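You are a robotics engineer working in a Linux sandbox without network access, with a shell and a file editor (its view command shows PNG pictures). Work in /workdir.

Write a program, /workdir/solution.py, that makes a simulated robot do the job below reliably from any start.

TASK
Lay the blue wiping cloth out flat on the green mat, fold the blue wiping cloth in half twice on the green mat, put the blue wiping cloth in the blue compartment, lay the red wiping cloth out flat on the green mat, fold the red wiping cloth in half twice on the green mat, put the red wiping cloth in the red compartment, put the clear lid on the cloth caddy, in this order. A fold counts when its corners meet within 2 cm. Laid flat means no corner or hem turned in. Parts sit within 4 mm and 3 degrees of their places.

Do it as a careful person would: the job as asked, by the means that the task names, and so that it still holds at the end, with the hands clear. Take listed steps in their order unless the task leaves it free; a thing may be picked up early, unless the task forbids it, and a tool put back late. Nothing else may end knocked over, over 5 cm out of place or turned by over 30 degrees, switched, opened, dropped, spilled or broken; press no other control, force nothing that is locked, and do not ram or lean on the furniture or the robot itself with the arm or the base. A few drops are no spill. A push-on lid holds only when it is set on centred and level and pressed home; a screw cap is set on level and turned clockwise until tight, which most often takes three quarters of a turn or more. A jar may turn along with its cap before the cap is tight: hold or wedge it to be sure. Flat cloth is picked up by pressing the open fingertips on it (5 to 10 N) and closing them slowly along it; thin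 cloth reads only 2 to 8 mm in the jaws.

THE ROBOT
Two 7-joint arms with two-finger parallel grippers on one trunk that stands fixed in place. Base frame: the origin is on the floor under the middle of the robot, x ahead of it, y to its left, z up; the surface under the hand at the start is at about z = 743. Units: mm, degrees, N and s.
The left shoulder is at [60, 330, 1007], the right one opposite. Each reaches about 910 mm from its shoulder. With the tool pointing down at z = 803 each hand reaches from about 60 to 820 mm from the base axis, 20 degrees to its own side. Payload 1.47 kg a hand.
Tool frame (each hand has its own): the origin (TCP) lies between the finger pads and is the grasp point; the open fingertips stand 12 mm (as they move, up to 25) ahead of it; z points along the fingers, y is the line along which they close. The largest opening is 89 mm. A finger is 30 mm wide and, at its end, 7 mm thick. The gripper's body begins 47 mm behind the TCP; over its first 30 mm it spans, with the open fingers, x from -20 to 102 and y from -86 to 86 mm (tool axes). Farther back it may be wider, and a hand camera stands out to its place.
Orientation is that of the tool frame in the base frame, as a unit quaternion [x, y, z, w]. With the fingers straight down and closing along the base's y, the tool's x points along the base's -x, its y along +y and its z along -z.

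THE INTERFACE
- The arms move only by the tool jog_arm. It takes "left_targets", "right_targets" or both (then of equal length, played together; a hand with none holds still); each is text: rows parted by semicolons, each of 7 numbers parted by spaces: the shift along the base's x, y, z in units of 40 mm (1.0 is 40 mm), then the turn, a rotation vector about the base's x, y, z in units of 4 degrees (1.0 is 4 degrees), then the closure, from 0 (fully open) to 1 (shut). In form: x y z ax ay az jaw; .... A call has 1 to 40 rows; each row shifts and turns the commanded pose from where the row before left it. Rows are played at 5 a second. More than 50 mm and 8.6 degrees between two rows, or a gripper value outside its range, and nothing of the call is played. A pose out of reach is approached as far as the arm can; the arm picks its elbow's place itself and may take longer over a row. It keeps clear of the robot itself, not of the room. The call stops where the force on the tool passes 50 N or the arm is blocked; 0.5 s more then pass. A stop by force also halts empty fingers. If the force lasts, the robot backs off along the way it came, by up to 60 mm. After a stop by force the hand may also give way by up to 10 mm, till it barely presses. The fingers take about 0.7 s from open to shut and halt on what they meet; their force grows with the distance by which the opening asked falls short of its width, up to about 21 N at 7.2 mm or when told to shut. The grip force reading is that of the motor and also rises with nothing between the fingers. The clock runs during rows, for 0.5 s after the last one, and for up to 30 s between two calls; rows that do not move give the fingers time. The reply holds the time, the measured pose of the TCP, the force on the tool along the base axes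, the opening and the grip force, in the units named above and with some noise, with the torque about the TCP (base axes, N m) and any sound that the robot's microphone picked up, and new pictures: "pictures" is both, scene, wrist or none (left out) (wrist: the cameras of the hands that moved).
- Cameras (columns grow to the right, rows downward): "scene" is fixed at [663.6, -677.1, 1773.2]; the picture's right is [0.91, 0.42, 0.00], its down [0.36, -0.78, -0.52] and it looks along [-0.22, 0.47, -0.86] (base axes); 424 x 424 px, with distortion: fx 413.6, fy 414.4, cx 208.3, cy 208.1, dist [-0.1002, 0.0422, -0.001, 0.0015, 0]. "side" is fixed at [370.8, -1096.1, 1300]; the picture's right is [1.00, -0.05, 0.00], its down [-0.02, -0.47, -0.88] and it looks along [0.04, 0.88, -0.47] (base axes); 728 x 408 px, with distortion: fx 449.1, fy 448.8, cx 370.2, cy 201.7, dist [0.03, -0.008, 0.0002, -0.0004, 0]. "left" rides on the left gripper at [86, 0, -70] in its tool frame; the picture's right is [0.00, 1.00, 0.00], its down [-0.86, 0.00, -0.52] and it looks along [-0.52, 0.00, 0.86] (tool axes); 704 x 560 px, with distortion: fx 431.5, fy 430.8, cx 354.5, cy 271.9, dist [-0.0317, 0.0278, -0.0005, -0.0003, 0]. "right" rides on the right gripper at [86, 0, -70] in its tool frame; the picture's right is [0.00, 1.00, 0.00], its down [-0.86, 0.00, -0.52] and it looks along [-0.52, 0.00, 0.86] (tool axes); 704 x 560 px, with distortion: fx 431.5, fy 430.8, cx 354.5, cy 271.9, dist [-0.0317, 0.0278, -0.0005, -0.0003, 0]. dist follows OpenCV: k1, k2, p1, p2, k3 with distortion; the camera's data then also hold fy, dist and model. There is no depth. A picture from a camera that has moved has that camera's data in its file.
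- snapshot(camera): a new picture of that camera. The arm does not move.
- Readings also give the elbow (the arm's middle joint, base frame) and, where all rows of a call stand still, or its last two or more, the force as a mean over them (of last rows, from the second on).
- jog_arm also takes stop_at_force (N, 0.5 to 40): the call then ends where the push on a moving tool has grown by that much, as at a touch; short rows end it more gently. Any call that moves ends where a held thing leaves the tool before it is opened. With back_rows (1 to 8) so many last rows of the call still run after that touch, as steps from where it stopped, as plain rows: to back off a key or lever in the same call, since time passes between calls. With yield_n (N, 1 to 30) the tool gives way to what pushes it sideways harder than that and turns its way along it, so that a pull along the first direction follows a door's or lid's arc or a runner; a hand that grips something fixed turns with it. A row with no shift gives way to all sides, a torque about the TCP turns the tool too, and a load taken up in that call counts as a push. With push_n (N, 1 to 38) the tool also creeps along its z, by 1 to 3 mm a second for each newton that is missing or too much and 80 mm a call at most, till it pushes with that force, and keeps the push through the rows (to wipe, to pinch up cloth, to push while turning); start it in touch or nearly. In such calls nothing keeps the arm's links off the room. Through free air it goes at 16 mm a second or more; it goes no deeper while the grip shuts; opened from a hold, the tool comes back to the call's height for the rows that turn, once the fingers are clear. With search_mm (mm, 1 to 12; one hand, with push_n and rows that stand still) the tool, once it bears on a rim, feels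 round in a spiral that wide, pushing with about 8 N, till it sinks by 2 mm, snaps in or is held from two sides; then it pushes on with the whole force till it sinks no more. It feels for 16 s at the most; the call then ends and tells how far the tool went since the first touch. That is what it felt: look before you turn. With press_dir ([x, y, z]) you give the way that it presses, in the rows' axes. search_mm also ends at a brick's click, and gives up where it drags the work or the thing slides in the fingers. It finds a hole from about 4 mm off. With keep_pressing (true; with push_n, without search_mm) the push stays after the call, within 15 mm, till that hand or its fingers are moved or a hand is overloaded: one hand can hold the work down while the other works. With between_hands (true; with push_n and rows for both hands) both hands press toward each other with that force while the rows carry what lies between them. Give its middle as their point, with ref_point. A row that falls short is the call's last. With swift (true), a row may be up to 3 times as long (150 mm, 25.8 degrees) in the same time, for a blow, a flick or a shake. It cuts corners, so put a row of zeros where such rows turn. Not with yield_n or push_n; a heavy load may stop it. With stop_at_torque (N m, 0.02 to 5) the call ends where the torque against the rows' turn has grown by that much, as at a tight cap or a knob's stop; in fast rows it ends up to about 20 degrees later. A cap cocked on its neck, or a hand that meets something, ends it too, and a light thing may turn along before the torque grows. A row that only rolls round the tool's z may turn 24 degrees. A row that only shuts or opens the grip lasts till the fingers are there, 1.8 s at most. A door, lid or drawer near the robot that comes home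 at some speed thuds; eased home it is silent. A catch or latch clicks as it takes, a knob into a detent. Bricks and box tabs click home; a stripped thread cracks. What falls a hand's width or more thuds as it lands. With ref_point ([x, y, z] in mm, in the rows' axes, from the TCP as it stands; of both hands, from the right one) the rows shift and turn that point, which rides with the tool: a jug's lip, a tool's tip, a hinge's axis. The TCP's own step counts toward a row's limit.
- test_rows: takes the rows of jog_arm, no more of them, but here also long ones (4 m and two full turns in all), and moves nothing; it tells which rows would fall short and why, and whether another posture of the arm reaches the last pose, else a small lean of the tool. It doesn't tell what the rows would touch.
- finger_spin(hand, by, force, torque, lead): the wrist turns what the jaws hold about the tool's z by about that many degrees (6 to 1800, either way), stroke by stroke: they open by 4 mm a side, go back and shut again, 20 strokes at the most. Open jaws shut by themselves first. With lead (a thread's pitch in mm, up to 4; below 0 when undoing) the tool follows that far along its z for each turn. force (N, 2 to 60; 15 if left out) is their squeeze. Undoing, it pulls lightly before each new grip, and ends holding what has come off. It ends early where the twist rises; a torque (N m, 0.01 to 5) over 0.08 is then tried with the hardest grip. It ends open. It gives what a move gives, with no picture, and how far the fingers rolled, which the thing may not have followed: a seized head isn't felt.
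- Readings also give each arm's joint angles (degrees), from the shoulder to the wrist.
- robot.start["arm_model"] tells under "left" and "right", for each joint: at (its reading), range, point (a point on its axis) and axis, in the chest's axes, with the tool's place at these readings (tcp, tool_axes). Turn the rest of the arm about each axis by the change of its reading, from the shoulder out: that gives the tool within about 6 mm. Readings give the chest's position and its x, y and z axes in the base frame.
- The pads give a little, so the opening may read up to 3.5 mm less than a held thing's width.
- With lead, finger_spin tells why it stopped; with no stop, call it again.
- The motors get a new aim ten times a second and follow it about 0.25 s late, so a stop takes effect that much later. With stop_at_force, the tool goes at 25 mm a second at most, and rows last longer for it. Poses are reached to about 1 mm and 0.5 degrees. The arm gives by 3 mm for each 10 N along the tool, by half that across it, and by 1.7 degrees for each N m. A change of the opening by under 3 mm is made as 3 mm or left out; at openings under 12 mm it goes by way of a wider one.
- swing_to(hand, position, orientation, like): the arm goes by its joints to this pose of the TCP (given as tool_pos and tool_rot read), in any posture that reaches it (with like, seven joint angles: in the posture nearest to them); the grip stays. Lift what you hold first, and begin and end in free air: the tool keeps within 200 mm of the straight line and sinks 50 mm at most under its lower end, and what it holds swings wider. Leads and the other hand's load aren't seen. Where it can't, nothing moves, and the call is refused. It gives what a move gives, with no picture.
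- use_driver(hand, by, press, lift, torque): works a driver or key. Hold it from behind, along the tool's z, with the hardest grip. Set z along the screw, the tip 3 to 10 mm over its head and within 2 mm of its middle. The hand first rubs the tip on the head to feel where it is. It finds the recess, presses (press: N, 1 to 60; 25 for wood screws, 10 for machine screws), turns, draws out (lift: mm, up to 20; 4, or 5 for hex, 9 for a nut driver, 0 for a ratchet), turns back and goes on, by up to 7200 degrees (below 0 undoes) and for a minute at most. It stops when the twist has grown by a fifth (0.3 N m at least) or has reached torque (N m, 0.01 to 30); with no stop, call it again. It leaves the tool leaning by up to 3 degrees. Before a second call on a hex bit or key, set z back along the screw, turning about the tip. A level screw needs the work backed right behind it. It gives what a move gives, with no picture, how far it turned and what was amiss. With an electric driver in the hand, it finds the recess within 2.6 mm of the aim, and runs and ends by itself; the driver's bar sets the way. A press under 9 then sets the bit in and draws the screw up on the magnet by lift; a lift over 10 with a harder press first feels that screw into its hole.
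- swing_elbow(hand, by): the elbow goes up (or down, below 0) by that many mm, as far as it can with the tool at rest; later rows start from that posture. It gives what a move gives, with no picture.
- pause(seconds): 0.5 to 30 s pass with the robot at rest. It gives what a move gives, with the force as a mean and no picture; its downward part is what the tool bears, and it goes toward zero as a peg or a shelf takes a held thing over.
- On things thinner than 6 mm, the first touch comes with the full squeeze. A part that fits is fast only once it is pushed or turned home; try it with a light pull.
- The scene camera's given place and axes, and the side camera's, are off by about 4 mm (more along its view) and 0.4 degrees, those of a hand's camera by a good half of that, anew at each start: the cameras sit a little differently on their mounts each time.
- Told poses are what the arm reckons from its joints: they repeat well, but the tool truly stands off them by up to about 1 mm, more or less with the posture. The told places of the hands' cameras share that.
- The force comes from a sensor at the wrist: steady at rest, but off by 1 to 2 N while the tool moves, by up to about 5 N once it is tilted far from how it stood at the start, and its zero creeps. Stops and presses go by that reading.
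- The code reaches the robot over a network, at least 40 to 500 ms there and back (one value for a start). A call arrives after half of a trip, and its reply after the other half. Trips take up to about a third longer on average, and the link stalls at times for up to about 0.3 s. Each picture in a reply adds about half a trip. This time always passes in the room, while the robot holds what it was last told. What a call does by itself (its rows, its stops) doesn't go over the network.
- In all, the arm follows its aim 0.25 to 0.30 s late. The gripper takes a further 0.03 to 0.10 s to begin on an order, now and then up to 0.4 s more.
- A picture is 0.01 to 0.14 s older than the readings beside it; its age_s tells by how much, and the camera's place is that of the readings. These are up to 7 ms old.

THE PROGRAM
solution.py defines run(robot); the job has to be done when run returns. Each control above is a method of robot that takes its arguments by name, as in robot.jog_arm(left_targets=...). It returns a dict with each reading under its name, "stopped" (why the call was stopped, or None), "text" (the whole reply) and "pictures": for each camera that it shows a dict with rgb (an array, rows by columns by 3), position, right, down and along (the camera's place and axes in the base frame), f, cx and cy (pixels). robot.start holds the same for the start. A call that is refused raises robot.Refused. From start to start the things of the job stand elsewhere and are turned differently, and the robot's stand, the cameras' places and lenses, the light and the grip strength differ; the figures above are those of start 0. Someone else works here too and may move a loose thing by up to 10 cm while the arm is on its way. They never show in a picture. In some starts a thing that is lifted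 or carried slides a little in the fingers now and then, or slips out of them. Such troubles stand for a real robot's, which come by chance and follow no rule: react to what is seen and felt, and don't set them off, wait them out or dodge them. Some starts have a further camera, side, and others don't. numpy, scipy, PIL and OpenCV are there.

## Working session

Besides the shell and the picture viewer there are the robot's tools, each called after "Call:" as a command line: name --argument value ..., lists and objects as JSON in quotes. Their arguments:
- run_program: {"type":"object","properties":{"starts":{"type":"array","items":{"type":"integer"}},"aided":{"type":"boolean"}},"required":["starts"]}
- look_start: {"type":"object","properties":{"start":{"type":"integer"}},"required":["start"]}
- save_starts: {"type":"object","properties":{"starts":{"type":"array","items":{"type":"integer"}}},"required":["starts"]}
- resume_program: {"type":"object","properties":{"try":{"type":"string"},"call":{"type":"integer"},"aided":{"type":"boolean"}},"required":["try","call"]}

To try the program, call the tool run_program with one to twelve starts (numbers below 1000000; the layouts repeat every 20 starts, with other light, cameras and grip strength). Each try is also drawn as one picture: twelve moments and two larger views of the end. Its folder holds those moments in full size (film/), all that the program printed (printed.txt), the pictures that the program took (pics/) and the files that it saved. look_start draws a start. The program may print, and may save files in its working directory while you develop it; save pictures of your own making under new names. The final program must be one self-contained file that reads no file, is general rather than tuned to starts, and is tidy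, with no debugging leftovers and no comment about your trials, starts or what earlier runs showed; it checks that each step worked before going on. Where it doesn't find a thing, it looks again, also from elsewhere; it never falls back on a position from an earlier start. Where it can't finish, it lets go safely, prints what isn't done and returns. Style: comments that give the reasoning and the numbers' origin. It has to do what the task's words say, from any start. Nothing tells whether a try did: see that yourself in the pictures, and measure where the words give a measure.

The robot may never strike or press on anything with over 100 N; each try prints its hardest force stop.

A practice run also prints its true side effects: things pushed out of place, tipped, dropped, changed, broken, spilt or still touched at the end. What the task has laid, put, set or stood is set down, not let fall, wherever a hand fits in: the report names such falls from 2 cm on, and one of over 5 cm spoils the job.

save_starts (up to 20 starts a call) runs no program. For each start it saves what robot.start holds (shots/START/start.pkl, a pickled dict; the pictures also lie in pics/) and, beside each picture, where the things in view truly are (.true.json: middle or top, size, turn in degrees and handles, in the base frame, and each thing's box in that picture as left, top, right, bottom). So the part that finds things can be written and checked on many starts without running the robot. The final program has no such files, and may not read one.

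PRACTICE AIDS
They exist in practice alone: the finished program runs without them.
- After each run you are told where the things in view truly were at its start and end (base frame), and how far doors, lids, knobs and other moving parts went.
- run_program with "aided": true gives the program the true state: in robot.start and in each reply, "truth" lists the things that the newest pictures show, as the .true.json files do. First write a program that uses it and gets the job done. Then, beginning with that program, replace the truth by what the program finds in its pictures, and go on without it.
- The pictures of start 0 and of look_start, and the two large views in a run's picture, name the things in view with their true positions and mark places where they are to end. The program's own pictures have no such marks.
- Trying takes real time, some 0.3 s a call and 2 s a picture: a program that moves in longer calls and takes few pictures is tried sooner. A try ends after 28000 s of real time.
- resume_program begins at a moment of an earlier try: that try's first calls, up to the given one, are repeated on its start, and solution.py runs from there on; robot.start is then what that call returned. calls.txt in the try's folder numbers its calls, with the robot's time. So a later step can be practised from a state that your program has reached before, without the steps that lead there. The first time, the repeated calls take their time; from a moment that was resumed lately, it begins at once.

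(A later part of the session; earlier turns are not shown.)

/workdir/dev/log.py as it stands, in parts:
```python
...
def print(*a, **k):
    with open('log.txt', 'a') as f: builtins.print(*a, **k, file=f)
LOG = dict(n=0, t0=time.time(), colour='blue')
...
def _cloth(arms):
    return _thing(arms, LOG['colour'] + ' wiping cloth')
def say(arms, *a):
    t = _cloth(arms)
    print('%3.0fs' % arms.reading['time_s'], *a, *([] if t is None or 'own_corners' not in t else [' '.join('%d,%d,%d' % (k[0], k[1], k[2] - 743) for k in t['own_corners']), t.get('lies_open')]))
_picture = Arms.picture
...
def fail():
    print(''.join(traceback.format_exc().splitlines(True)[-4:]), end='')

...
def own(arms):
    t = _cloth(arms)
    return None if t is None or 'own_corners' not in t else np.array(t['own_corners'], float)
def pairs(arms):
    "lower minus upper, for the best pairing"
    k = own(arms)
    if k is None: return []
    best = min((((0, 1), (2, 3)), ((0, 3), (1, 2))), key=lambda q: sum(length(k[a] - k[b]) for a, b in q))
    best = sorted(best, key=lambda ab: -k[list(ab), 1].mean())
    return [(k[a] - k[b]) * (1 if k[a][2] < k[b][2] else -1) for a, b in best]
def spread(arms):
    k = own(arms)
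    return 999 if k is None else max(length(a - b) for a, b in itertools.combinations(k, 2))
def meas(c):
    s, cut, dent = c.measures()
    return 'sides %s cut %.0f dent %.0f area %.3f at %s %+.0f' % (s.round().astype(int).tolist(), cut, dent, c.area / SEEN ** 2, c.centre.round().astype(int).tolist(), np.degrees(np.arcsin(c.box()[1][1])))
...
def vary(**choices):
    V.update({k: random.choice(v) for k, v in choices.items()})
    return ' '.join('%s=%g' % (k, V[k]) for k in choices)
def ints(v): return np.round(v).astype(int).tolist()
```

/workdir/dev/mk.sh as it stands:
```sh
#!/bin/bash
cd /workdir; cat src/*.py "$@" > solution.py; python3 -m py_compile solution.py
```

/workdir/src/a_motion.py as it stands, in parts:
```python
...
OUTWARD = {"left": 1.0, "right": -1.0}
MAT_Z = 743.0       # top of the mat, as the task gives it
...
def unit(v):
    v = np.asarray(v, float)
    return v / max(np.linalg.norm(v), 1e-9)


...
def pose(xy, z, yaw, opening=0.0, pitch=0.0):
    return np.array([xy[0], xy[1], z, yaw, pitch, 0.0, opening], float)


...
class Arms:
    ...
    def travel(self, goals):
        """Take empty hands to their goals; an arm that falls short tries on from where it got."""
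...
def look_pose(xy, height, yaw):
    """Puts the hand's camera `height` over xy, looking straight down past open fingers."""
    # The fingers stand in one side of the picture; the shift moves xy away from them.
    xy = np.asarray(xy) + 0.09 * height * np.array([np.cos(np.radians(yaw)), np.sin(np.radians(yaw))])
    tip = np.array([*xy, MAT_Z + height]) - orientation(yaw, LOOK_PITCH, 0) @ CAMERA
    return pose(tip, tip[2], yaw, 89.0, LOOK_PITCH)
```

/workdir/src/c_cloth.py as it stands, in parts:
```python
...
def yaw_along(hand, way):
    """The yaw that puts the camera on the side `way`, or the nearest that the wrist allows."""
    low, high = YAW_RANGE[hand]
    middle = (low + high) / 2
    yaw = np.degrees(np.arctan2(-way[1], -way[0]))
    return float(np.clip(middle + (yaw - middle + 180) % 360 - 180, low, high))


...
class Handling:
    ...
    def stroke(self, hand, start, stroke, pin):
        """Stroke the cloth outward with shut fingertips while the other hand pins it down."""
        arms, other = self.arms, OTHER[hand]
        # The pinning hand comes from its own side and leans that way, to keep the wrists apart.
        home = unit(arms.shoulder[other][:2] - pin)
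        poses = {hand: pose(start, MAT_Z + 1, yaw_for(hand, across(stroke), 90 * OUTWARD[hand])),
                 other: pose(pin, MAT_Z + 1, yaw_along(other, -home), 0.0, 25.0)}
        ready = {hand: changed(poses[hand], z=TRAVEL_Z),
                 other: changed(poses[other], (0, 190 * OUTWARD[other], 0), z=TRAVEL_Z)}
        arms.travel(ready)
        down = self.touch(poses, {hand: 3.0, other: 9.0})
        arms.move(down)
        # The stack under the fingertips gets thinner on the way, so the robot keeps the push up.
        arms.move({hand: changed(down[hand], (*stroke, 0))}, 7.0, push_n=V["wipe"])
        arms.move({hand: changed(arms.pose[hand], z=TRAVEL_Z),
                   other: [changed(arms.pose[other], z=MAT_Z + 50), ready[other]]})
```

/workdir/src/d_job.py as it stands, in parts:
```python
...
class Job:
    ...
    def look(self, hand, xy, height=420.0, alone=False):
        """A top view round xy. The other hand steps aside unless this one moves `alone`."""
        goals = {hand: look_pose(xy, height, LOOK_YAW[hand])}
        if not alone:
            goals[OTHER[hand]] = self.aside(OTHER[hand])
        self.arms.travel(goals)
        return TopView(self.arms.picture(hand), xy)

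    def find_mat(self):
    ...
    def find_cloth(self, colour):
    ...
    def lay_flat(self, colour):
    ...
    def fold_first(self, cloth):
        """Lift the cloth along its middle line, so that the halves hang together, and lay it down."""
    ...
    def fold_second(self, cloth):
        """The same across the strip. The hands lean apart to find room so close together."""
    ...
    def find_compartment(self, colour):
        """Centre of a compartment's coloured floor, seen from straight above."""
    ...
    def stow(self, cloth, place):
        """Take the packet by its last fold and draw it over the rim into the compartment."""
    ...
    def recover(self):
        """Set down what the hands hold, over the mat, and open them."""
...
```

Call:
run_program --starts '[5,4,12,1]' --aided true

```text
start 5: the program ran to its end; ended at 114 s after 48 calls; force stops 0; side effects: none; picture: runs/022_start5/film.png
truly, at the start (base frame, mm): blue wiping cloth middle [346.0, 195.0, 759.0], its own corners [[327.0, 291.0, 742.0], [310.0, 200.0, 741.0], [291.0, 136.0, 754.0], [440.0, 225.0, 741.0]], 27% lying open; green mat top [439.0, -55.0, 743.0], turned -90.0 degrees; blue compartment top [343.0, -360.0, 744.0], turned -90.0 degrees; red wiping cloth middle [567.0, 252.0, 757.0], its own corners [[482.0, 272.0, 756.0], [549.0, 259.0, 741.0], [542.0, 180.0, 754.0], [548.0, 350.0, 741.0]], 28% lying open; red compartment top [524.0, -360.0, 744.0], turned -90.0 degrees; clear lid middle [407.0, -617.0, 758.0], turned -91.0 degrees; cloth caddy middle [434.0, -360.0, 765.0], turned -90.0 degrees
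truly, at the end (base frame, mm): blue wiping cloth middle [346.0, 195.0, 759.0], its own corners [[327.0, 291.0, 742.0], [310.0, 200.0, 741.0], [291.0, 136.0, 754.0], [440.0, 225.0, 741.0]], 27% lying open; green mat top [439.0, -55.0, 743.0], turned -90.0 degrees; blue compartment top [343.0, -360.0, 744.0], turned -90.0 degrees; red wiping cloth middle [567.0, 252.0, 757.0], its own corners [[482.0, 272.0, 756.0], [549.0, 259.0, 741.0], [542.0, 180.0, 754.0], [548.0, 350.0, 741.0]], 28% lying open; red compartment top [524.0, -360.0, 744.0], turned -90.0 degrees; clear lid middle [407.0, -617.0, 758.0], turned -91.0 degrees; cloth caddy middle [434.0, -360.0, 765.0], turned -90.0 degrees

start 4: the program ran to its end; ended at 88 s after 41 calls; force stops 0; side effects: none; picture: runs/022_start4/film.png
truly, at the start (base frame, mm): blue wiping cloth middle [440.0, 383.0, 759.0], its own corners [[444.0, 487.0, 741.0], [427.0, 390.0, 741.0], [369.0, 328.0, 743.0], [533.0, 374.0, 741.0]], 27% lying open; green mat top [539.0, 145.0, 743.0], turned -90.0 degrees; blue compartment top [443.0, -160.0, 744.0], turned -90.0 degrees; red wiping cloth middle [751.0, 495.0, 757.0], its own corners [[664.0, 463.0, 755.0], [734.0, 455.0, 741.0], [844.0, 410.0, 741.0], [742.0, 634.0, 741.0]], 35% lying open; red compartment top [624.0, -160.0, 744.0], turned -90.0 degrees; clear lid middle [584.0, -417.0, 758.0], turned -86.0 degrees; cloth caddy middle [534.0, -160.0, 765.0], turned -90.0 degrees
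truly, at the end (base frame, mm): blue wiping cloth middle [440.0, 383.0, 759.0], its own corners [[444.0, 487.0, 741.0], [427.0, 390.0, 741.0], [369.0, 328.0, 743.0], [533.0, 374.0, 741.0]], 27% lying open; green mat top [539.0, 145.0, 743.0], turned -90.0 degrees; blue compartment top [443.0, -160.0, 744.0], turned -90.0 degrees; red wiping cloth middle [751.0, 495.0, 757.0], its own corners [[664.0, 463.0, 755.0], [734.0, 455.0, 741.0], [844.0, 410.0, 741.0], [742.0, 634.0, 741.0]], 35% lying open; red compartment top [624.0, -160.0, 744.0], turned -90.0 degrees; clear lid middle [584.0, -417.0, 758.0], turned -86.0 degrees; cloth caddy middle [534.0, -160.0, 765.0], turned -90.0 degrees

start 12: the program ran to its end; ended at 110 s after 48 calls; force stops 0; side effects: none; picture: runs/022_start12/film.png
truly, at the start (base frame, mm): blue wiping cloth middle [376.0, 362.0, 759.0], its own corners [[345.0, 463.0, 741.0], [335.0, 367.0, 741.0], [344.0, 269.0, 744.0], [462.0, 399.0, 741.0]], 30% lying open; green mat top [439.0, 145.0, 743.0], turned -90.0 degrees; blue compartment top [344.0, -160.0, 744.0], turned -90.0 degrees; red wiping cloth middle [606.0, 490.0, 761.0], its own corners [[511.0, 478.0, 768.0], [571.0, 473.0, 741.0], [582.0, 427.0, 772.0], [568.0, 596.0, 741.0]], 26% lying open; red compartment top [525.0, -160.0, 744.0], turned -90.0 degrees; clear lid middle [500.0, -418.0, 758.0], turned -88.0 degrees; cloth caddy middle [434.0, -160.0, 765.0], turned -90.0 degrees
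truly, at the end (base frame, mm): blue wiping cloth middle [376.0, 362.0, 759.0], its own corners [[345.0, 463.0, 741.0], [335.0, 367.0, 741.0], [344.0, 269.0, 744.0], [462.0, 399.0, 741.0]], 30% lying open; green mat top [439.0, 145.0, 743.0], turned -90.0 degrees; blue compartment top [344.0, -160.0, 744.0], turned -90.0 degrees; red wiping cloth middle [606.0, 490.0, 761.0], its own corners [[511.0, 478.0, 768.0], [571.0, 473.0, 741.0], [582.0, 427.0, 772.0], [568.0, 596.0, 741.0]], 26% lying open; red compartment top [525.0, -160.0, 744.0], turned -90.0 degrees; clear lid middle [500.0, -418.0, 758.0], turned -88.0 degrees; cloth caddy middle [434.0, -160.0, 765.0], turned -90.0 degrees

start 1: the program ran to its end; ended at 98 s after 46 calls; force stops 0; side effects: none; picture: runs/022_start1/film.png
truly, at the start (base frame, mm): blue wiping cloth middle [406.0, 331.0, 759.0], its own corners [[426.0, 430.0, 741.0], [394.0, 341.0, 741.0], [334.0, 267.0, 741.0], [490.0, 344.0, 743.0]], 27% lying open; green mat top [489.0, 45.0, 743.0], turned -90.0 degrees; blue compartment top [393.0, -260.0, 744.0], turned -90.0 degrees; red wiping cloth middle [675.0, 355.0, 761.0], its own corners [[596.0, 407.0, 753.0], [653.0, 348.0, 742.0], [639.0, 307.0, 741.0], [724.0, 436.0, 741.0]], 23% lying open; red compartment top [574.0, -260.0, 744.0], turned -90.0 degrees; clear lid middle [556.0, -461.0, 758.0], turned -90.0 degrees; cloth caddy middle [484.0, -260.0, 765.0], turned -90.0 degrees
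truly, at the end (base frame, mm): blue wiping cloth middle [406.0, 331.0, 759.0], its own corners [[426.0, 430.0, 741.0], [394.0, 341.0, 741.0], [334.0, 267.0, 741.0], [490.0, 344.0, 743.0]], 27% lying open; green mat top [489.0, 45.0, 743.0], turned -90.0 degrees; blue compartment top [393.0, -260.0, 744.0], turned -90.0 degrees; red wiping cloth middle [675.0, 355.0, 761.0], its own corners [[596.0, 407.0, 753.0], [653.0, 348.0, 742.0], [639.0, 307.0, 741.0], [724.0, 436.0, 741.0]], 23% lying open; red compartment top [574.0, -260.0, 744.0], turned -90.0 degrees; clear lid middle [556.0, -461.0, 758.0], turned -90.0 degrees; cloth caddy middle [484.0, -260.0, 765.0], turned -90.0 degrees
```

```bash
cd /workdir; cut -c1-260 runs/022_start5/log.txt; for s in 4 12 1; do echo == $s; grep -E "SHORT|FAILED" runs/022_start$s/log.txt | cut -c1-300; done; grep swing runs/022_start5/times.txt
```

```text
clock 03:07:44
  5s pic 1 right 327,291,-1 310,200,-2 291,136,11 440,225,-2 0.27
pair 10s gap 47 [101, 300, 1300] [10, -78, 1157] [[427, 63, 900], [427, -166, 900]]
near 12s gap 17 [-6, 430, 1280] [-183, -166, 1061] [[185, 49, 983], [185, -151, 983]]
far 16s gap 17 [212, 217, 1237] [146, -66, 1115] [[560, 48, 804], [560, -151, 803]]
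elb 18s gap 17 [212, 217, 1237] [186, -214, 1250] [[560, 48, 804], [560, -152, 802]]

right_grip_force: 22.3
right_joint angles: [-127.1, -26.5, 143.9, 112.3, 20.6, 47.8, 95.5]
right_elbow: [186.1, -214.0, 1250.0]
right hand out of reach, approached as far as the arm can: row 1
chest position: [-0.0, 0.0, 1006.9]
chest axes: [[1.0, 0.0, 0.0], [0.0, 1.0, 0.0001], [0.0, -0.0001, 1.0]]
look 21s gap 161 [31, 363, 1301] [186, -214, 1250] [[407, 46, 997], [560, -151, 803]]
p130 24s gap 57 [149, 253, 1280] [186, -214, 1250] [[381, -23, 803], [560, -151, 803]]
look 27s gap 161 [32, 363, 1301] [186, -214, 1250] [[407, 47, 998], [560, -151, 803]]
p241 32s gap 52 [196, 238, 1255] [186, -214, 1250] [[404, -77, 803], [560, -151, 803]]
 38s pic 2 right 327,291,-1 310,200,-2 291,136,11 440,225,-2 0.27
  touch 48s gap 63 [188, 236, 1259] [83, -248, 1292] [[522, 66, 803], [357, 42, 803]]
stroke 1 left 54s gap 174 [207, 230, 1246] [16, -446, 1278] [[572, 67, 840], [357, -148, 840]]
  touch 60s gap 67 [139, 219, 1272] [146, -189, 1255] [[356, -145, 802], [522, -168, 803]]
stroke 1 right 66s gap 176 [38, 329, 1304] [170, -182, 1241] [[357, 45, 840], [572, -169, 840]]
 68s pic 3 right 327,291,-1 310,200,-2 291,136,11 440,225,-2 0.27
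  touch 75s gap 24 [81, 300, 1302] [214, -289, 1258] [[332, 67, 803], [497, 42, 803]]
stroke -1 left 81s gap 157 [19, 327, 1302] [128, -391, 1290] [[283, 67, 840], [496, -147, 840]]
  touch 85s gap 28 [194, 197, 1237] [108, -457, 1272] [[498, -144, 803], [332, -169, 803]]
stroke -1 right 91s gap 161 [136, 296, 1293] [75, -512, 1242] [[497, 45, 840], [282, -169, 840]]
 94s pic 4 right 327,291,-1 310,200,-2 291,136,11 440,225,-2 0.27
f2a 101s gap 158 [97, 277, 1298] [241, -170, 1181] [[330, -51, 841], [548, -50, 839]]
f2b 102s gap 18 [153, 252, 1279] [196, -172, 1220] [[400, -51, 803], [479, -51, 803]]
f2c 105s gap 13 [72, 303, 1303] [196, -160, 1210] [[400, 113, 866], [479, 114, 866]]
f2d 108s gap 13 [203, 149, 1196] [196, -225, 1250] [[400, -141, 803], [480, -140, 802]]
f2e 110s gap 133 [171, 168, 1231] [219, -228, 1237] [[340, -141, 873], [539, -141, 872]]
113s pic 5 right 327,291,-1 310,200,-2 291,136,11 440,225,-2 0.27
look 113s gap 254 [-18, 357, 1293] [5, -491, 1252] [[380, 284, 899], [374, -83, 1037]]
== 4
p130 FAILED <run_path>.Trouble: the hands would touch each other
p241 FAILED <run_path>.Trouble: the hands would touch each other
stroke -1 right FAILED <run_path>.Trouble: the hands would touch each other
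== 12
== 1
swing_elbow 18.0 sim 1.9 real 1.5 
```

```bash
cd /workdir && python3 - <<'EOF'
p='src/c_cloth.py'; s=open(p).read()
s=s.replace('''        home = unit(arms.shoulder[other][:2] - pin)
''','').replace("pose(pin, MAT_Z + 1, yaw_along(other, -home), 0.0, 25.0)","pose(pin, MAT_Z + 1, 90 * OUTWARD[other], 0.0, 25.0)")
open(p,'w').write(s)
EOF
cat > dev/t4.py <<'EOF'

def lid_pics(job, robot):
    arms = job.arms
    T = {t['name']: t for t in robot.start['truth']}
    print({k: v for k, v in T.items() if k in ('clear lid', 'cloth caddy')})
    for name in ('cloth caddy', 'clear lid'):
        t = T[name]; xy = np.array(t.get('middle') or t.get('centre'))[:2]
        for yaw in ((-90, -270) if name[2] == 'o' else (-270, -90)):
            arms.travel({'right': look_pose(xy, 350, yaw)})
            pickle.dump((_picture(arms, 'right'), t), open('l_%s%d.pkl' % (name[6], -yaw), 'wb'))

def run(robot):
    job = Job(robot); arms = job.arms; random.seed(os.urandom(8)); print(os.getcwd())
    LOG['cap'] = 2300
    job.find_mat()
    try: lid_pics(job, robot)
    except Exception: fail()
    try:
      for c in ('blue', 'red'):
        LOG['colour'] = c
        while True:
            try:
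                vary(wipe=[3, 5])
                cloth = job.lay_flat(c); say(arms, 'FLAT')
                v = vary(lean=[15, 25], shallow=[4, 6], taut=[3], step=[24], back=[0], bias=[0, 2])
                job.fold_first(cloth); cloth = job.find_cloth(c)
                p = pairs(arms); print('R1', v, [ints(q) for q in p], meas(cloth))
                if max(map(length, p)) > 22: continue
                v = vary(lean=[0, 20], shallow=[4, 6], w=[60, 75], press=[10], taut=[0, 4], bias=[0])
                job.fold_second(cloth); place = job.find_compartment(c); cloth = job.find_cloth(c)
                print('R2', v, '%.0f' % spread(arms), ints(own(arms) - own(arms).mean(0)), meas(cloth))
                if spread(arms) > 50: continue
                v = vary(w=[40, 60], press=[8, 14], out=[2, 10])
                job.stow(cloth, place); job.look('right', place, 330.0)
                print('R3', v, '%.0f' % spread(arms), ints(own(arms) - own(arms).mean(0)), ints(place), _cloth(arms))
                break
            except Trouble:
                fail()
                try: job.recover()
                except Exception: fail(); return
            except Exception:
                fail(); return
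    except Late: print('LATE')
    print('real %.0f' % (time.time() - LOG['t0']))
EOF
dev/mk.sh dev/log.py dev/t4.py; python3 - <<'EOF'
import pickle,json
print(open('/workdir/shots/3/pics/000_scene.true.json').read()[:2500])
EOF
```

```text
{"time_s": 0.0, "things": [{"name": "blue wiping cloth", "centre": [280.0, 179.0, 758.0], "corners": [[289.0, 72.0, 753.0], [388.0, 184.0, 743.0], [286.0, 290.0, 741.0], [214.0, 115.0, 741.0]], "top_z": 795.0, "own_corners": [[286.0, 290.0, 741.0], [258.0, 182.0, 741.0], [214.0, 115.0, 741.0], [388.0, 184.0, 743.0]], "lies_open": 0.3, "box": [185, 135, 236, 168]}, {"name": "green mat", "top": [439.0, -55.0, 743.0], "size": [350.0, 380.0], "yaw": -90.0}, {"name": "blue compartment", "top": [343.0, -360.0, 744.0], "size": [176.0, 176.0], "yaw": -90.0}, {"name": "red wiping cloth", "centre": [579.0, 225.0, 759.0], "corners": [[615.0, 125.0, 741.0], [670.0, 298.0, 753.0], [604.0, 341.0, 741.0], [477.0, 246.0, 757.0]], "top_z": 798.0, "own_corners": [[477.0, 246.0, 757.0], [551.0, 223.0, 741.0], [566.0, 167.0, 746.0], [604.0, 341.0, 741.0]], "lies_open": 0.32, "box": [263, 135, 316, 174]}, {"name": "red compartment", "top": [524.0, -360.0, 744.0], "size": [176.0, 176.0], "yaw": -90.0}, {"name": "clear lid", "centre": [418.0, -594.0, 758.0], "size": [184.0, 366.0, 37.0], "yaw": -91.0, "tilt": 0, "foot_top_z": [740.0, 777.0], "box": [110, 300, 259, 395]}, {"name": "cloth caddy", "centre": [434.0, -360.0, 765.0], "size": [184.0, 366.0, 50.0], "yaw": -90.0, "tilt": 0, "foot_top_z": [740.0, 790.0], "box": [144, 231, 280, 316]}]}
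```

Call:
run_program --starts '[0,1,3,4,5,7,10,11,12,13,14,16]' --aided true

```text
start 0: the program ran to its end; ended at 88 s after 42 calls; force stops 0; side effects: none; picture: runs/023_start0/film.png
truly, at the start (base frame, mm): blue wiping cloth middle [359.0, 297.0, 758.0], its own corners [[318.0, 390.0, 741.0], [330.0, 300.0, 741.0], [330.0, 194.0, 744.0], [427.0, 345.0, 742.0]], 29% lying open; green mat top [439.0, 45.0, 743.0], turned -90.0 degrees; blue compartment top [343.0, -260.0, 744.0], turned -90.0 degrees; red wiping cloth middle [624.0, 358.0, 760.0], its own corners [[542.0, 401.0, 756.0], [606.0, 356.0, 743.0], [594.0, 309.0, 741.0], [680.0, 435.0, 741.0]], 25% lying open; red compartment top [524.0, -260.0, 744.0], turned -90.0 degrees; clear lid middle [522.0, -513.0, 758.0], turned -87.0 degrees; cloth caddy middle [434.0, -260.0, 765.0], turned -90.0 degrees
truly, at the end (base frame, mm): blue wiping cloth middle [407.0, 80.0, 750.0], its own corners [[451.0, 37.0, 744.0], [338.0, -77.0, 744.0], [503.0, 39.0, 746.0], [455.0, 238.0, 743.0]], 41% lying open; green mat top [439.0, 45.0, 743.0], turned -90.0 degrees; blue compartment top [343.0, -260.0, 744.0], turned -90.0 degrees; red wiping cloth middle [624.0, 358.0, 760.0], its own corners [[542.0, 401.0, 756.0], [606.0, 356.0, 743.0], [594.0, 309.0, 741.0], [680.0, 435.0, 741.0]], 25% lying open; red compartment top [524.0, -260.0, 744.0], turned -90.0 degrees; clear lid middle [522.0, -513.0, 758.0], turned -87.0 degrees; cloth caddy middle [434.0, -260.0, 765.0], turned -90.0 degrees

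start 1: the program ran to its end; ended at 69 s after 32 calls; force stops 0; side effects: none; picture: runs/023_start1/film.png
truly, at the start (base frame, mm): blue wiping cloth middle [406.0, 331.0, 759.0], its own corners [[426.0, 430.0, 741.0], [394.0, 341.0, 741.0], [334.0, 267.0, 741.0], [490.0, 344.0, 743.0]], 27% lying open; green mat top [489.0, 45.0, 743.0], turned -90.0 degrees; blue compartment top [393.0, -260.0, 744.0], turned -90.0 degrees; red wiping cloth middle [675.0, 355.0, 761.0], its own corners [[596.0, 407.0, 753.0], [653.0, 348.0, 742.0], [639.0, 307.0, 741.0], [724.0, 436.0, 741.0]], 23% lying open; red compartment top [574.0, -260.0, 744.0], turned -90.0 degrees; clear lid middle [556.0, -461.0, 758.0], turned -90.0 degrees; cloth caddy middle [484.0, -260.0, 765.0], turned -90.0 degrees
truly, at the end (base frame, mm): blue wiping cloth middle [466.0, 47.0, 748.0], its own corners [[333.0, 177.0, 744.0], [354.0, -96.0, 744.0], [500.0, -66.0, 744.0], [582.0, 161.0, 746.0]], 77% lying open; green mat top [489.0, 45.0, 743.0], turned -90.0 degrees; blue compartment top [393.0, -260.0, 744.0], turned -90.0 degrees; red wiping cloth middle [675.0, 355.0, 761.0], its own corners [[596.0, 407.0, 753.0], [653.0, 348.0, 742.0], [639.0, 307.0, 741.0], [724.0, 436.0, 741.0]], 23% lying open; red compartment top [574.0, -260.0, 744.0], turned -90.0 degrees; clear lid middle [556.0, -461.0, 758.0], turned -90.0 degrees; cloth caddy middle [484.0, -260.0, 765.0], turned -90.0 degrees

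start 3: the program ran to its end; ended at 100 s after 44 calls; force stops 0; side effects: none; picture: runs/023_start3/film.png
truly, at the start (base frame, mm): blue wiping cloth middle [280.0, 179.0, 758.0], its own corners [[286.0, 290.0, 741.0], [258.0, 182.0, 741.0], [214.0, 115.0, 741.0], [388.0, 184.0, 743.0]], 30% lying open; green mat top [439.0, -55.0, 743.0], turned -90.0 degrees; blue compartment top [343.0, -360.0, 744.0], turned -90.0 degrees; red wiping cloth middle [579.0, 225.0, 759.0], its own corners [[477.0, 246.0, 757.0], [551.0, 223.0, 741.0], [566.0, 167.0, 746.0], [604.0, 341.0, 741.0]], 32% lying open; red compartment top [524.0, -360.0, 744.0], turned -90.0 degrees; clear lid middle [418.0, -594.0, 758.0], turned -91.0 degrees; cloth caddy middle [434.0, -360.0, 765.0], turned -90.0 degrees
truly, at the end (base frame, mm): blue wiping cloth middle [427.0, -46.0, 746.0], its own corners [[305.0, 84.0, 744.0], [400.0, -169.0, 744.0], [553.0, -176.0, 750.0], [550.0, 97.0, 744.0]], 79% lying open; green mat top [439.0, -55.0, 743.0], turned -90.0 degrees; blue compartment top [343.0, -360.0, 744.0], turned -90.0 degrees; red wiping cloth middle [579.0, 225.0, 759.0], its own corners [[477.0, 246.0, 757.0], [551.0, 223.0, 741.0], [566.0, 167.0, 746.0], [604.0, 341.0, 741.0]], 32% lying open; red compartment top [524.0, -360.0, 744.0], turned -90.0 degrees; clear lid middle [418.0, -594.0, 758.0], turned -91.0 degrees; cloth caddy middle [434.0, -360.0, 765.0], turned -90.0 degrees

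start 4: the program ran to its end; ended at 98 s after 43 calls; force stops 0; side effects: none; picture: runs/023_start4/film.png
truly, at the start (base frame, mm): blue wiping cloth middle [440.0, 383.0, 759.0], its own corners [[444.0, 487.0, 741.0], [427.0, 390.0, 741.0], [369.0, 328.0, 743.0], [533.0, 374.0, 741.0]], 27% lying open; green mat top [539.0, 145.0, 743.0], turned -90.0 degrees; blue compartment top [443.0, -160.0, 744.0], turned -90.0 degrees; red wiping cloth middle [751.0, 495.0, 757.0], its own corners [[664.0, 463.0, 755.0], [734.0, 455.0, 741.0], [844.0, 410.0, 741.0], [742.0, 634.0, 741.0]], 35% lying open; red compartment top [624.0, -160.0, 744.0], turned -90.0 degrees; clear lid middle [584.0, -417.0, 758.0], turned -86.0 degrees; cloth caddy middle [534.0, -160.0, 765.0], turned -90.0 degrees
truly, at the end (base frame, mm): blue wiping cloth middle [544.0, 157.0, 746.0], its own corners [[663.0, 313.0, 746.0], [418.0, 270.0, 747.0], [426.0, 4.0, 744.0], [682.0, 48.0, 744.0]], 89% lying open; green mat top [539.0, 145.0, 743.0], turned -90.0 degrees; blue compartment top [443.0, -160.0, 744.0], turned -90.0 degrees; red wiping cloth middle [751.0, 495.0, 757.0], its own corners [[664.0, 463.0, 755.0], [734.0, 455.0, 741.0], [844.0, 410.0, 741.0], [742.0, 634.0, 741.0]], 35% lying open; red compartment top [624.0, -160.0, 744.0], turned -90.0 degrees; clear lid middle [584.0, -417.0, 758.0], turned -86.0 degrees; cloth caddy middle [534.0, -160.0, 765.0], turned -90.0 degrees

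start 5: the program ran to its end; ended at 81 s after 32 calls; force stops 0; side effects: none; picture: runs/023_start5/film.png
truly, at the start (base frame, mm): blue wiping cloth middle [346.0, 195.0, 759.0], its own corners [[327.0, 291.0, 742.0], [310.0, 200.0, 741.0], [291.0, 136.0, 754.0], [440.0, 225.0, 741.0]], 27% lying open; green mat top [439.0, -55.0, 743.0], turned -90.0 degrees; blue compartment top [343.0, -360.0, 744.0], turned -90.0 degrees; red wiping cloth middle [567.0, 252.0, 757.0], its own corners [[482.0, 272.0, 756.0], [549.0, 259.0, 741.0], [542.0, 180.0, 754.0], [548.0, 350.0, 741.0]], 28% lying open; red compartment top [524.0, -360.0, 744.0], turned -90.0 degrees; clear lid middle [407.0, -617.0, 758.0], turned -91.0 degrees; cloth caddy middle [434.0, -360.0, 765.0], turned -90.0 degrees
truly, at the end (base frame, mm): blue wiping cloth middle [484.0, -18.0, 751.0], its own corners [[331.0, -28.0, 745.0], [521.0, -168.0, 766.0], [517.0, -82.0, 744.0], [531.0, 150.0, 745.0]], 53% lying open; green mat top [439.0, -55.0, 743.0], turned -90.0 degrees; blue compartment top [343.0, -360.0, 744.0], turned -90.0 degrees; red wiping cloth middle [567.0, 252.0, 757.0], its own corners [[482.0, 272.0, 756.0], [549.0, 259.0, 741.0], [542.0, 180.0, 754.0], [548.0, 350.0, 741.0]], 28% lying open; red compartment top [524.0, -360.0, 744.0], turned -90.0 degrees; clear lid middle [407.0, -617.0, 758.0], turned -91.0 degrees; cloth caddy middle [434.0, -360.0, 765.0], turned -90.0 degrees

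start 7: the program ran to its end; ended at 98 s after 43 calls; force stops 0; side effects: none; picture: runs/023_start7/film.png
truly, at the start (base frame, mm): blue wiping cloth middle [336.0, 349.0, 760.0], its own corners [[332.0, 459.0, 741.0], [321.0, 357.0, 741.0], [281.0, 287.0, 741.0], [446.0, 354.0, 743.0]], 29% lying open; green mat top [439.0, 45.0, 743.0], turned -90.0 degrees; blue compartment top [343.0, -260.0, 744.0], turned -90.0 degrees; red wiping cloth middle [640.0, 343.0, 760.0], its own corners [[547.0, 361.0, 747.0], [606.0, 327.0, 741.0], [631.0, 277.0, 756.0], [641.0, 456.0, 741.0]], 26% lying open; red compartment top [524.0, -260.0, 744.0], turned -90.0 degrees; clear lid middle [463.0, -496.0, 758.0], turned -100.0 degrees; cloth caddy middle [434.0, -260.0, 765.0], turned -90.0 degrees
truly, at the end (base frame, mm): blue wiping cloth middle [415.0, 23.0, 748.0], its own corners [[275.0, 142.0, 744.0], [308.0, -89.0, 744.0], [493.0, -93.0, 745.0], [543.0, 170.0, 747.0]], 86% lying open; green mat top [439.0, 45.0, 743.0], turned -90.0 degrees; blue compartment top [343.0, -260.0, 744.0], turned -90.0 degrees; red wiping cloth middle [640.0, 343.0, 760.0], its own corners [[547.0, 361.0, 747.0], [606.0, 327.0, 741.0], [631.0, 277.0, 756.0], [641.0, 456.0, 741.0]], 26% lying open; red compartment top [524.0, -260.0, 744.0], turned -90.0 degrees; clear lid middle [463.0, -496.0, 758.0], turned -100.0 degrees; cloth caddy middle [434.0, -260.0, 765.0], turned -90.0 degrees

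start 10: the program ran to its end; ended at 97 s after 42 calls; force stops 0; side effects: none; picture: runs/023_start10/film.png
truly, at the start (base frame, mm): blue wiping cloth middle [311.0, 320.0, 757.0], its own corners [[320.0, 428.0, 741.0], [300.0, 332.0, 741.0], [241.0, 261.0, 759.0], [418.0, 326.0, 743.0]], 30% lying open; green mat top [439.0, 45.0, 743.0], turned -90.0 degrees; blue compartment top [343.0, -260.0, 744.0], turned -90.0 degrees; red wiping cloth middle [644.0, 337.0, 759.0], its own corners [[559.0, 356.0, 755.0], [622.0, 344.0, 741.0], [608.0, 284.0, 764.0], [675.0, 451.0, 741.0]], 29% lying open; red compartment top [524.0, -260.0, 744.0], turned -90.0 degrees; clear lid middle [430.0, -496.0, 758.0], turned -82.0 degrees; cloth caddy middle [434.0, -260.0, 765.0], turned -90.0 degrees
truly, at the end (base frame, mm): blue wiping cloth middle [447.0, 30.0, 746.0], its own corners [[323.0, 173.0, 747.0], [374.0, -93.0, 744.0], [559.0, -119.0, 744.0], [592.0, 154.0, 744.0]], 86% lying open; green mat top [439.0, 45.0, 743.0], turned -90.0 degrees; blue compartment top [343.0, -260.0, 744.0], turned -90.0 degrees; red wiping cloth middle [644.0, 337.0, 759.0], its own corners [[559.0, 356.0, 755.0], [622.0, 344.0, 741.0], [608.0, 284.0, 764.0], [675.0, 451.0, 741.0]], 29% lying open; red compartment top [524.0, -260.0, 744.0], turned -90.0 degrees; clear lid middle [430.0, -496.0, 758.0], turned -82.0 degrees; cloth caddy middle [434.0, -260.0, 765.0], turned -90.0 degrees

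start 11: the program ran to its end; ended at 182 s after 72 calls; force stops 0; side effects: none; picture: runs/023_start11/film.png
truly, at the start (base frame, mm): blue wiping cloth middle [379.0, 371.0, 758.0], its own corners [[341.0, 481.0, 747.0], [337.0, 370.0, 741.0], [363.0, 247.0, 741.0], [463.0, 410.0, 743.0]], 30% lying open; green mat top [439.0, 45.0, 743.0], turned -90.0 degrees; blue compartment top [343.0, -260.0, 744.0], turned -90.0 degrees; red wiping cloth middle [605.0, 366.0, 761.0], its own corners [[526.0, 390.0, 753.0], [572.0, 359.0, 741.0], [576.0, 305.0, 756.0], [637.0, 462.0, 741.0]], 24% lying open; red compartment top [524.0, -260.0, 744.0], turned -90.0 degrees; clear lid middle [423.0, -494.0, 758.0], turned -99.0 degrees; cloth caddy middle [434.0, -260.0, 765.0], turned -90.0 degrees
truly, at the end (base frame, mm): blue wiping cloth middle [426.0, 78.0, 748.0], its own corners [[347.0, -92.0, 747.0], [335.0, 169.0, 744.0], [563.0, 105.0, 744.0], [366.0, 169.0, 754.0]], 47% lying open; green mat top [439.0, 45.0, 743.0], turned -90.0 degrees; blue compartment top [343.0, -260.0, 744.0], turned -90.0 degrees; red wiping cloth middle [605.0, 366.0, 761.0], its own corners [[526.0, 390.0, 753.0], [572.0, 359.0, 741.0], [576.0, 305.0, 756.0], [637.0, 462.0, 741.0]], 24% lying open; red compartment top [524.0, -260.0, 744.0], turned -90.0 degrees; clear lid middle [423.0, -494.0, 758.0], turned -99.0 degrees; cloth caddy middle [434.0, -260.0, 765.0], turned -90.0 degrees

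start 12: the program ran to its end; ended at 96 s after 43 calls; force stops 0; side effects: none; picture: runs/023_start12/film.png
truly, at the start (base frame, mm): blue wiping cloth middle [376.0, 362.0, 759.0], its own corners [[345.0, 463.0, 741.0], [335.0, 367.0, 741.0], [344.0, 269.0, 744.0], [462.0, 399.0, 741.0]], 30% lying open; green mat top [439.0, 145.0, 743.0], turned -90.0 degrees; blue compartment top [344.0, -160.0, 744.0], turned -90.0 degrees; red wiping cloth middle [606.0, 490.0, 761.0], its own corners [[511.0, 478.0, 768.0], [571.0, 473.0, 741.0], [582.0, 427.0, 772.0], [568.0, 596.0, 741.0]], 26% lying open; red compartment top [525.0, -160.0, 744.0], turned -90.0 degrees; clear lid middle [500.0, -418.0, 758.0], turned -88.0 degrees; cloth caddy middle [434.0, -160.0, 765.0], turned -90.0 degrees
truly, at the end (base frame, mm): blue wiping cloth middle [445.0, 138.0, 747.0], its own corners [[316.0, 23.0, 746.0], [311.0, 250.0, 744.0], [579.0, 274.0, 746.0], [552.0, 12.0, 744.0]], 81% lying open; green mat top [439.0, 145.0, 743.0], turned -90.0 degrees; blue compartment top [344.0, -160.0, 744.0], turned -90.0 degrees; red wiping cloth middle [606.0, 490.0, 761.0], its own corners [[511.0, 478.0, 768.0], [571.0, 473.0, 741.0], [582.0, 427.0, 772.0], [568.0, 596.0, 741.0]], 26% lying open; red compartment top [525.0, -160.0, 744.0], turned -90.0 degrees; clear lid middle [500.0, -418.0, 758.0], turned -88.0 degrees; cloth caddy middle [434.0, -160.0, 765.0], turned -90.0 degrees

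start 13: the program ran to its end; ended at 153 s after 62 calls; force stops 0; side effects: none; picture: runs/023_start13/film.png
truly, at the start (base frame, mm): blue wiping cloth middle [333.0, 325.0, 760.0], its own corners [[310.0, 419.0, 741.0], [305.0, 341.0, 741.0], [290.0, 253.0, 752.0], [418.0, 352.0, 741.0]], 27% lying open; green mat top [439.0, 45.0, 743.0], turned -90.0 degrees; blue compartment top [343.0, -260.0, 744.0], turned -90.0 degrees; red wiping cloth middle [623.0, 329.0, 759.0], its own corners [[552.0, 368.0, 750.0], [603.0, 338.0, 741.0], [581.0, 277.0, 758.0], [660.0, 434.0, 741.0]], 29% lying open; red compartment top [524.0, -260.0, 744.0], turned -90.0 degrees; clear lid middle [474.0, -488.0, 758.0], turned -97.0 degrees; cloth caddy middle [434.0, -260.0, 765.0], turned -90.0 degrees
truly, at the end (base frame, mm): blue wiping cloth middle [441.0, 70.0, 746.0], its own corners [[586.0, 202.0, 744.0], [328.0, 180.0, 744.0], [314.0, -67.0, 744.0], [528.0, -60.0, 749.0]], 88% lying open; green mat top [439.0, 45.0, 743.0], turned -90.0 degrees; blue compartment top [343.0, -260.0, 744.0], turned -90.0 degrees; red wiping cloth middle [623.0, 329.0, 759.0], its own corners [[552.0, 368.0, 750.0], [603.0, 338.0, 741.0], [581.0, 277.0, 758.0], [660.0, 434.0, 741.0]], 29% lying open; red compartment top [524.0, -260.0, 744.0], turned -90.0 degrees; clear lid middle [474.0, -488.0, 758.0], turned -97.0 degrees; cloth caddy middle [434.0, -260.0, 765.0], turned -90.0 degrees

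start 14: the program ran to its end; ended at 92 s after 42 calls; force stops 0; side effects: none; picture: runs/023_start14/film.png
truly, at the start (base frame, mm): blue wiping cloth middle [375.0, 321.0, 758.0], its own corners [[356.0, 419.0, 743.0], [332.0, 329.0, 741.0], [325.0, 242.0, 741.0], [456.0, 350.0, 741.0]], 27% lying open; green mat top [439.0, -5.0, 743.0], turned -90.0 degrees; blue compartment top [343.0, -310.0, 744.0], turned -90.0 degrees; red wiping cloth middle [627.0, 303.0, 760.0], its own corners [[535.0, 335.0, 751.0], [612.0, 301.0, 742.0], [619.0, 247.0, 761.0], [636.0, 404.0, 741.0]], 26% lying open; red compartment top [524.0, -310.0, 744.0], turned -90.0 degrees; clear lid middle [523.0, -559.0, 758.0], turned -83.0 degrees; cloth caddy middle [434.0, -310.0, 765.0], turned -90.0 degrees
truly, at the end (base frame, mm): blue wiping cloth middle [443.0, -6.0, 748.0], its own corners [[370.0, -144.0, 746.0], [332.0, 110.0, 744.0], [589.0, 122.0, 744.0], [523.0, -145.0, 744.0]], 71% lying open; green mat top [439.0, -5.0, 743.0], turned -90.0 degrees; blue compartment top [343.0, -310.0, 744.0], turned -90.0 degrees; red wiping cloth middle [627.0, 303.0, 760.0], its own corners [[535.0, 335.0, 751.0], [612.0, 301.0, 742.0], [619.0, 247.0, 761.0], [636.0, 404.0, 741.0]], 26% lying open; red compartment top [524.0, -310.0, 744.0], turned -90.0 degrees; clear lid middle [523.0, -559.0, 758.0], turned -83.0 degrees; cloth caddy middle [434.0, -310.0, 765.0], turned -90.0 degrees

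start 16: the program ran to its end; ended at 104 s after 44 calls; force stops 0; side effects: none; picture: runs/023_start16/film.png
truly, at the start (base frame, mm): blue wiping cloth middle [390.0, 420.0, 757.0], its own corners [[317.0, 509.0, 741.0], [359.0, 420.0, 741.0], [389.0, 344.0, 741.0], [464.0, 494.0, 743.0]], 29% lying open; green mat top [489.0, 95.0, 743.0], turned -90.0 degrees; blue compartment top [394.0, -210.0, 744.0], turned -90.0 degrees; red wiping cloth middle [712.0, 400.0, 761.0], its own corners [[623.0, 394.0, 752.0], [681.0, 401.0, 741.0], [689.0, 332.0, 744.0], [735.0, 514.0, 741.0]], 24% lying open; red compartment top [575.0, -210.0, 744.0], turned -90.0 degrees; clear lid middle [560.0, -444.0, 758.0], turned 82.0 degrees; cloth caddy middle [484.0, -210.0, 765.0], turned -90.0 degrees
truly, at the end (base frame, mm): blue wiping cloth middle [498.0, 75.0, 746.0], its own corners [[375.0, 217.0, 748.0], [424.0, -46.0, 744.0], [611.0, -71.0, 744.0], [642.0, 204.0, 744.0]], 88% lying open; green mat top [489.0, 95.0, 743.0], turned -90.0 degrees; blue compartment top [394.0, -210.0, 744.0], turned -90.0 degrees; red wiping cloth middle [712.0, 400.0, 761.0], its own corners [[623.0, 394.0, 752.0], [681.0, 401.0, 741.0], [689.0, 332.0, 744.0], [735.0, 514.0, 741.0]], 24% lying open; red compartment top [575.0, -210.0, 744.0], turned -90.0 degrees; clear lid middle [560.0, -444.0, 758.0], turned 82.0 degrees; cloth caddy middle [484.0, -210.0, 765.0], turned -90.0 degrees
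```

```bash
cd /workdir; for s in 0 1 3 4 5 7 10 11 12 13 14 16; do echo == $s; tail -5 runs/023_start$s/log.txt | cut -c1-170; done
```

```text
== 0
     seen sides [176, 146, 195, 373] cut 47 dent 44 area 0.416 at [408, 73] -14
    return cv2.remap(layer.astype(np.float32), flat, None, cv2.INTER_LINEAR).reshape(index.shape[:-1])
           ~~~~~~~~~^^^^^^^^^^^^^^^^^^^^^^^^^^^^^^^^^^^^^^^^^^^^^^^^^^^^^^^^
cv2.error: OpenCV(4.12.0) /io/opencv/modules/imgproc/src/imgwarp.cpp:1713: error: (-215:Assertion failed) dst.cols < SHRT_MAX && dst.rows < SHRT_MAX && src.cols < SHRT_MA

== 1
     seen sides [256, 251, 203, 288] cut 11 dent 12 area 0.778 at [449, 51] +1
    return cv2.remap(layer.astype(np.float32), flat, None, cv2.INTER_LINEAR).reshape(index.shape[:-1])
           ~~~~~~~~~^^^^^^^^^^^^^^^^^^^^^^^^^^^^^^^^^^^^^^^^^^^^^^^^^^^^^^^^
cv2.error: OpenCV(4.12.0) /io/opencv/modules/imgproc/src/imgwarp.cpp:1713: error: (-215:Assertion failed) dst.cols < SHRT_MAX && dst.rows < SHRT_MAX && src.cols < SHRT_MA

== 3
     seen sides [250, 292, 209, 259] cut 13 dent 14 area 0.806 at [443, -35] +1
    return cv2.remap(layer.astype(np.float32), flat, None, cv2.INTER_LINEAR).reshape(index.shape[:-1])
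           ~~~~~~~~~^^^^^^^^^^^^^^^^^^^^^^^^^^^^^^^^^^^^^^^^^^^^^^^^^^^^^^^^
cv2.error: OpenCV(4.12.0) /io/opencv/modules/imgproc/src/imgwarp.cpp:1713: error: (-215:Assertion failed) dst.cols < SHRT_MAX && dst.rows < SHRT_MAX && src.cols < SHRT_MA

== 4
     seen sides [253, 268, 267, 269] cut 11 dent 8 area 0.873 at [545, 159] +7
    return cv2.remap(layer.astype(np.float32), flat, None, cv2.INTER_LINEAR).reshape(index.shape[:-1])
           ~~~~~~~~~^^^^^^^^^^^^^^^^^^^^^^^^^^^^^^^^^^^^^^^^^^^^^^^^^^^^^^^^
cv2.error: OpenCV(4.12.0) /io/opencv/modules/imgproc/src/imgwarp.cpp:1713: error: (-215:Assertion failed) dst.cols < SHRT_MAX && dst.rows < SHRT_MAX && src.cols < SHRT_MA

== 5
     seen sides [245, 121, 241, 292] cut 39 dent 39 area 0.514 at [469, -19] -44
    return cv2.remap(layer.astype(np.float32), flat, None, cv2.INTER_LINEAR).reshape(index.shape[:-1])
           ~~~~~~~~~^^^^^^^^^^^^^^^^^^^^^^^^^^^^^^^^^^^^^^^^^^^^^^^^^^^^^^^^
cv2.error: OpenCV(4.12.0) /io/opencv/modules/imgproc/src/imgwarp.cpp:1713: error: (-215:Assertion failed) dst.cols < SHRT_MAX && dst.rows < SHRT_MAX && src.cols < SHRT_MA

== 7
     seen sides [280, 259, 240, 249] cut 9 dent 14 area 0.844 at [414, 30] +4
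    return cv2.remap(layer.astype(np.float32), flat, None, cv2.INTER_LINEAR).reshape(index.shape[:-1])
           ~~~~~~~~~^^^^^^^^^^^^^^^^^^^^^^^^^^^^^^^^^^^^^^^^^^^^^^^^^^^^^^^^
cv2.error: OpenCV(4.12.0) /io/opencv/modules/imgproc/src/imgwarp.cpp:1713: error: (-215:Assertion failed) dst.cols < SHRT_MAX && dst.rows < SHRT_MAX && src.cols < SHRT_MA

== 10
     seen sides [270, 284, 209, 264] cut 10 dent 12 area 0.830 at [457, 34] -5
    return cv2.remap(layer.astype(np.float32), flat, None, cv2.INTER_LINEAR).reshape(index.shape[:-1])
           ~~~~~~~~~^^^^^^^^^^^^^^^^^^^^^^^^^^^^^^^^^^^^^^^^^^^^^^^^^^^^^^^^
cv2.error: OpenCV(4.12.0) /io/opencv/modules/imgproc/src/imgwarp.cpp:1713: error: (-215:Assertion failed) dst.cols < SHRT_MAX && dst.rows < SHRT_MAX && src.cols < SHRT_MA

== 11
     seen sides [292, 322, 54, 279] cut 35 dent 21 area 0.448 at [424, 83] -2
    return cv2.remap(layer.astype(np.float32), flat, None, cv2.INTER_LINEAR).reshape(index.shape[:-1])
           ~~~~~~~~~^^^^^^^^^^^^^^^^^^^^^^^^^^^^^^^^^^^^^^^^^^^^^^^^^^^^^^^^
cv2.error: OpenCV(4.12.0) /io/opencv/modules/imgproc/src/imgwarp.cpp:1713: error: (-215:Assertion failed) dst.cols < SHRT_MAX && dst.rows < SHRT_MAX && src.cols < SHRT_MA

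== 12
     seen sides [291, 265, 237, 214] cut 17 dent 20 area 0.807 at [453, 150] +1
    return cv2.remap(layer.astype(np.float32), flat, None, cv2.INTER_LINEAR).reshape(index.shape[:-1])
           ~~~~~~~~~^^^^^^^^^^^^^^^^^^^^^^^^^^^^^^^^^^^^^^^^^^^^^^^^^^^^^^^^
cv2.error: OpenCV(4.12.0) /io/opencv/modules/imgproc/src/imgwarp.cpp:1713: error: (-215:Assertion failed) dst.cols < SHRT_MAX && dst.rows < SHRT_MAX && src.cols < SHRT_MA

== 13
     seen sides [289, 254, 246, 278] cut 17 dent 13 area 0.894 at [442, 76] -1
    return cv2.remap(layer.astype(np.float32), flat, None, cv2.INTER_LINEAR).reshape(index.shape[:-1])
           ~~~~~~~~~^^^^^^^^^^^^^^^^^^^^^^^^^^^^^^^^^^^^^^^^^^^^^^^^^^^^^^^^
cv2.error: OpenCV(4.12.0) /io/opencv/modules/imgproc/src/imgwarp.cpp:1713: error: (-215:Assertion failed) dst.cols < SHRT_MAX && dst.rows < SHRT_MAX && src.cols < SHRT_MA

== 14
     seen sides [262, 264, 178, 244] cut 17 dent 18 area 0.704 at [464, 5] -0
    return cv2.remap(layer.astype(np.float32), flat, None, cv2.INTER_LINEAR).reshape(index.shape[:-1])
           ~~~~~~~~~^^^^^^^^^^^^^^^^^^^^^^^^^^^^^^^^^^^^^^^^^^^^^^^^^^^^^^^^
cv2.error: OpenCV(4.12.0) /io/opencv/modules/imgproc/src/imgwarp.cpp:1713: error: (-215:Assertion failed) dst.cols < SHRT_MAX && dst.rows < SHRT_MAX && src.cols < SHRT_MA

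== 16
     seen sides [283, 284, 224, 262] cut 12 dent 15 area 0.876 at [509, 77] -4
    return cv2.remap(layer.astype(np.float32), flat, None, cv2.INTER_LINEAR).reshape(index.shape[:-1])
           ~~~~~~~~~^^^^^^^^^^^^^^^^^^^^^^^^^^^^^^^^^^^^^^^^^^^^^^^^^^^^^^^^
cv2.error: OpenCV(4.12.0) /io/opencv/modules/imgproc/src/imgwarp.cpp:1713: error: (-215:Assertion failed) dst.cols < SHRT_MAX && dst.rows < SHRT_MAX && src.cols < SHRT_MA
```

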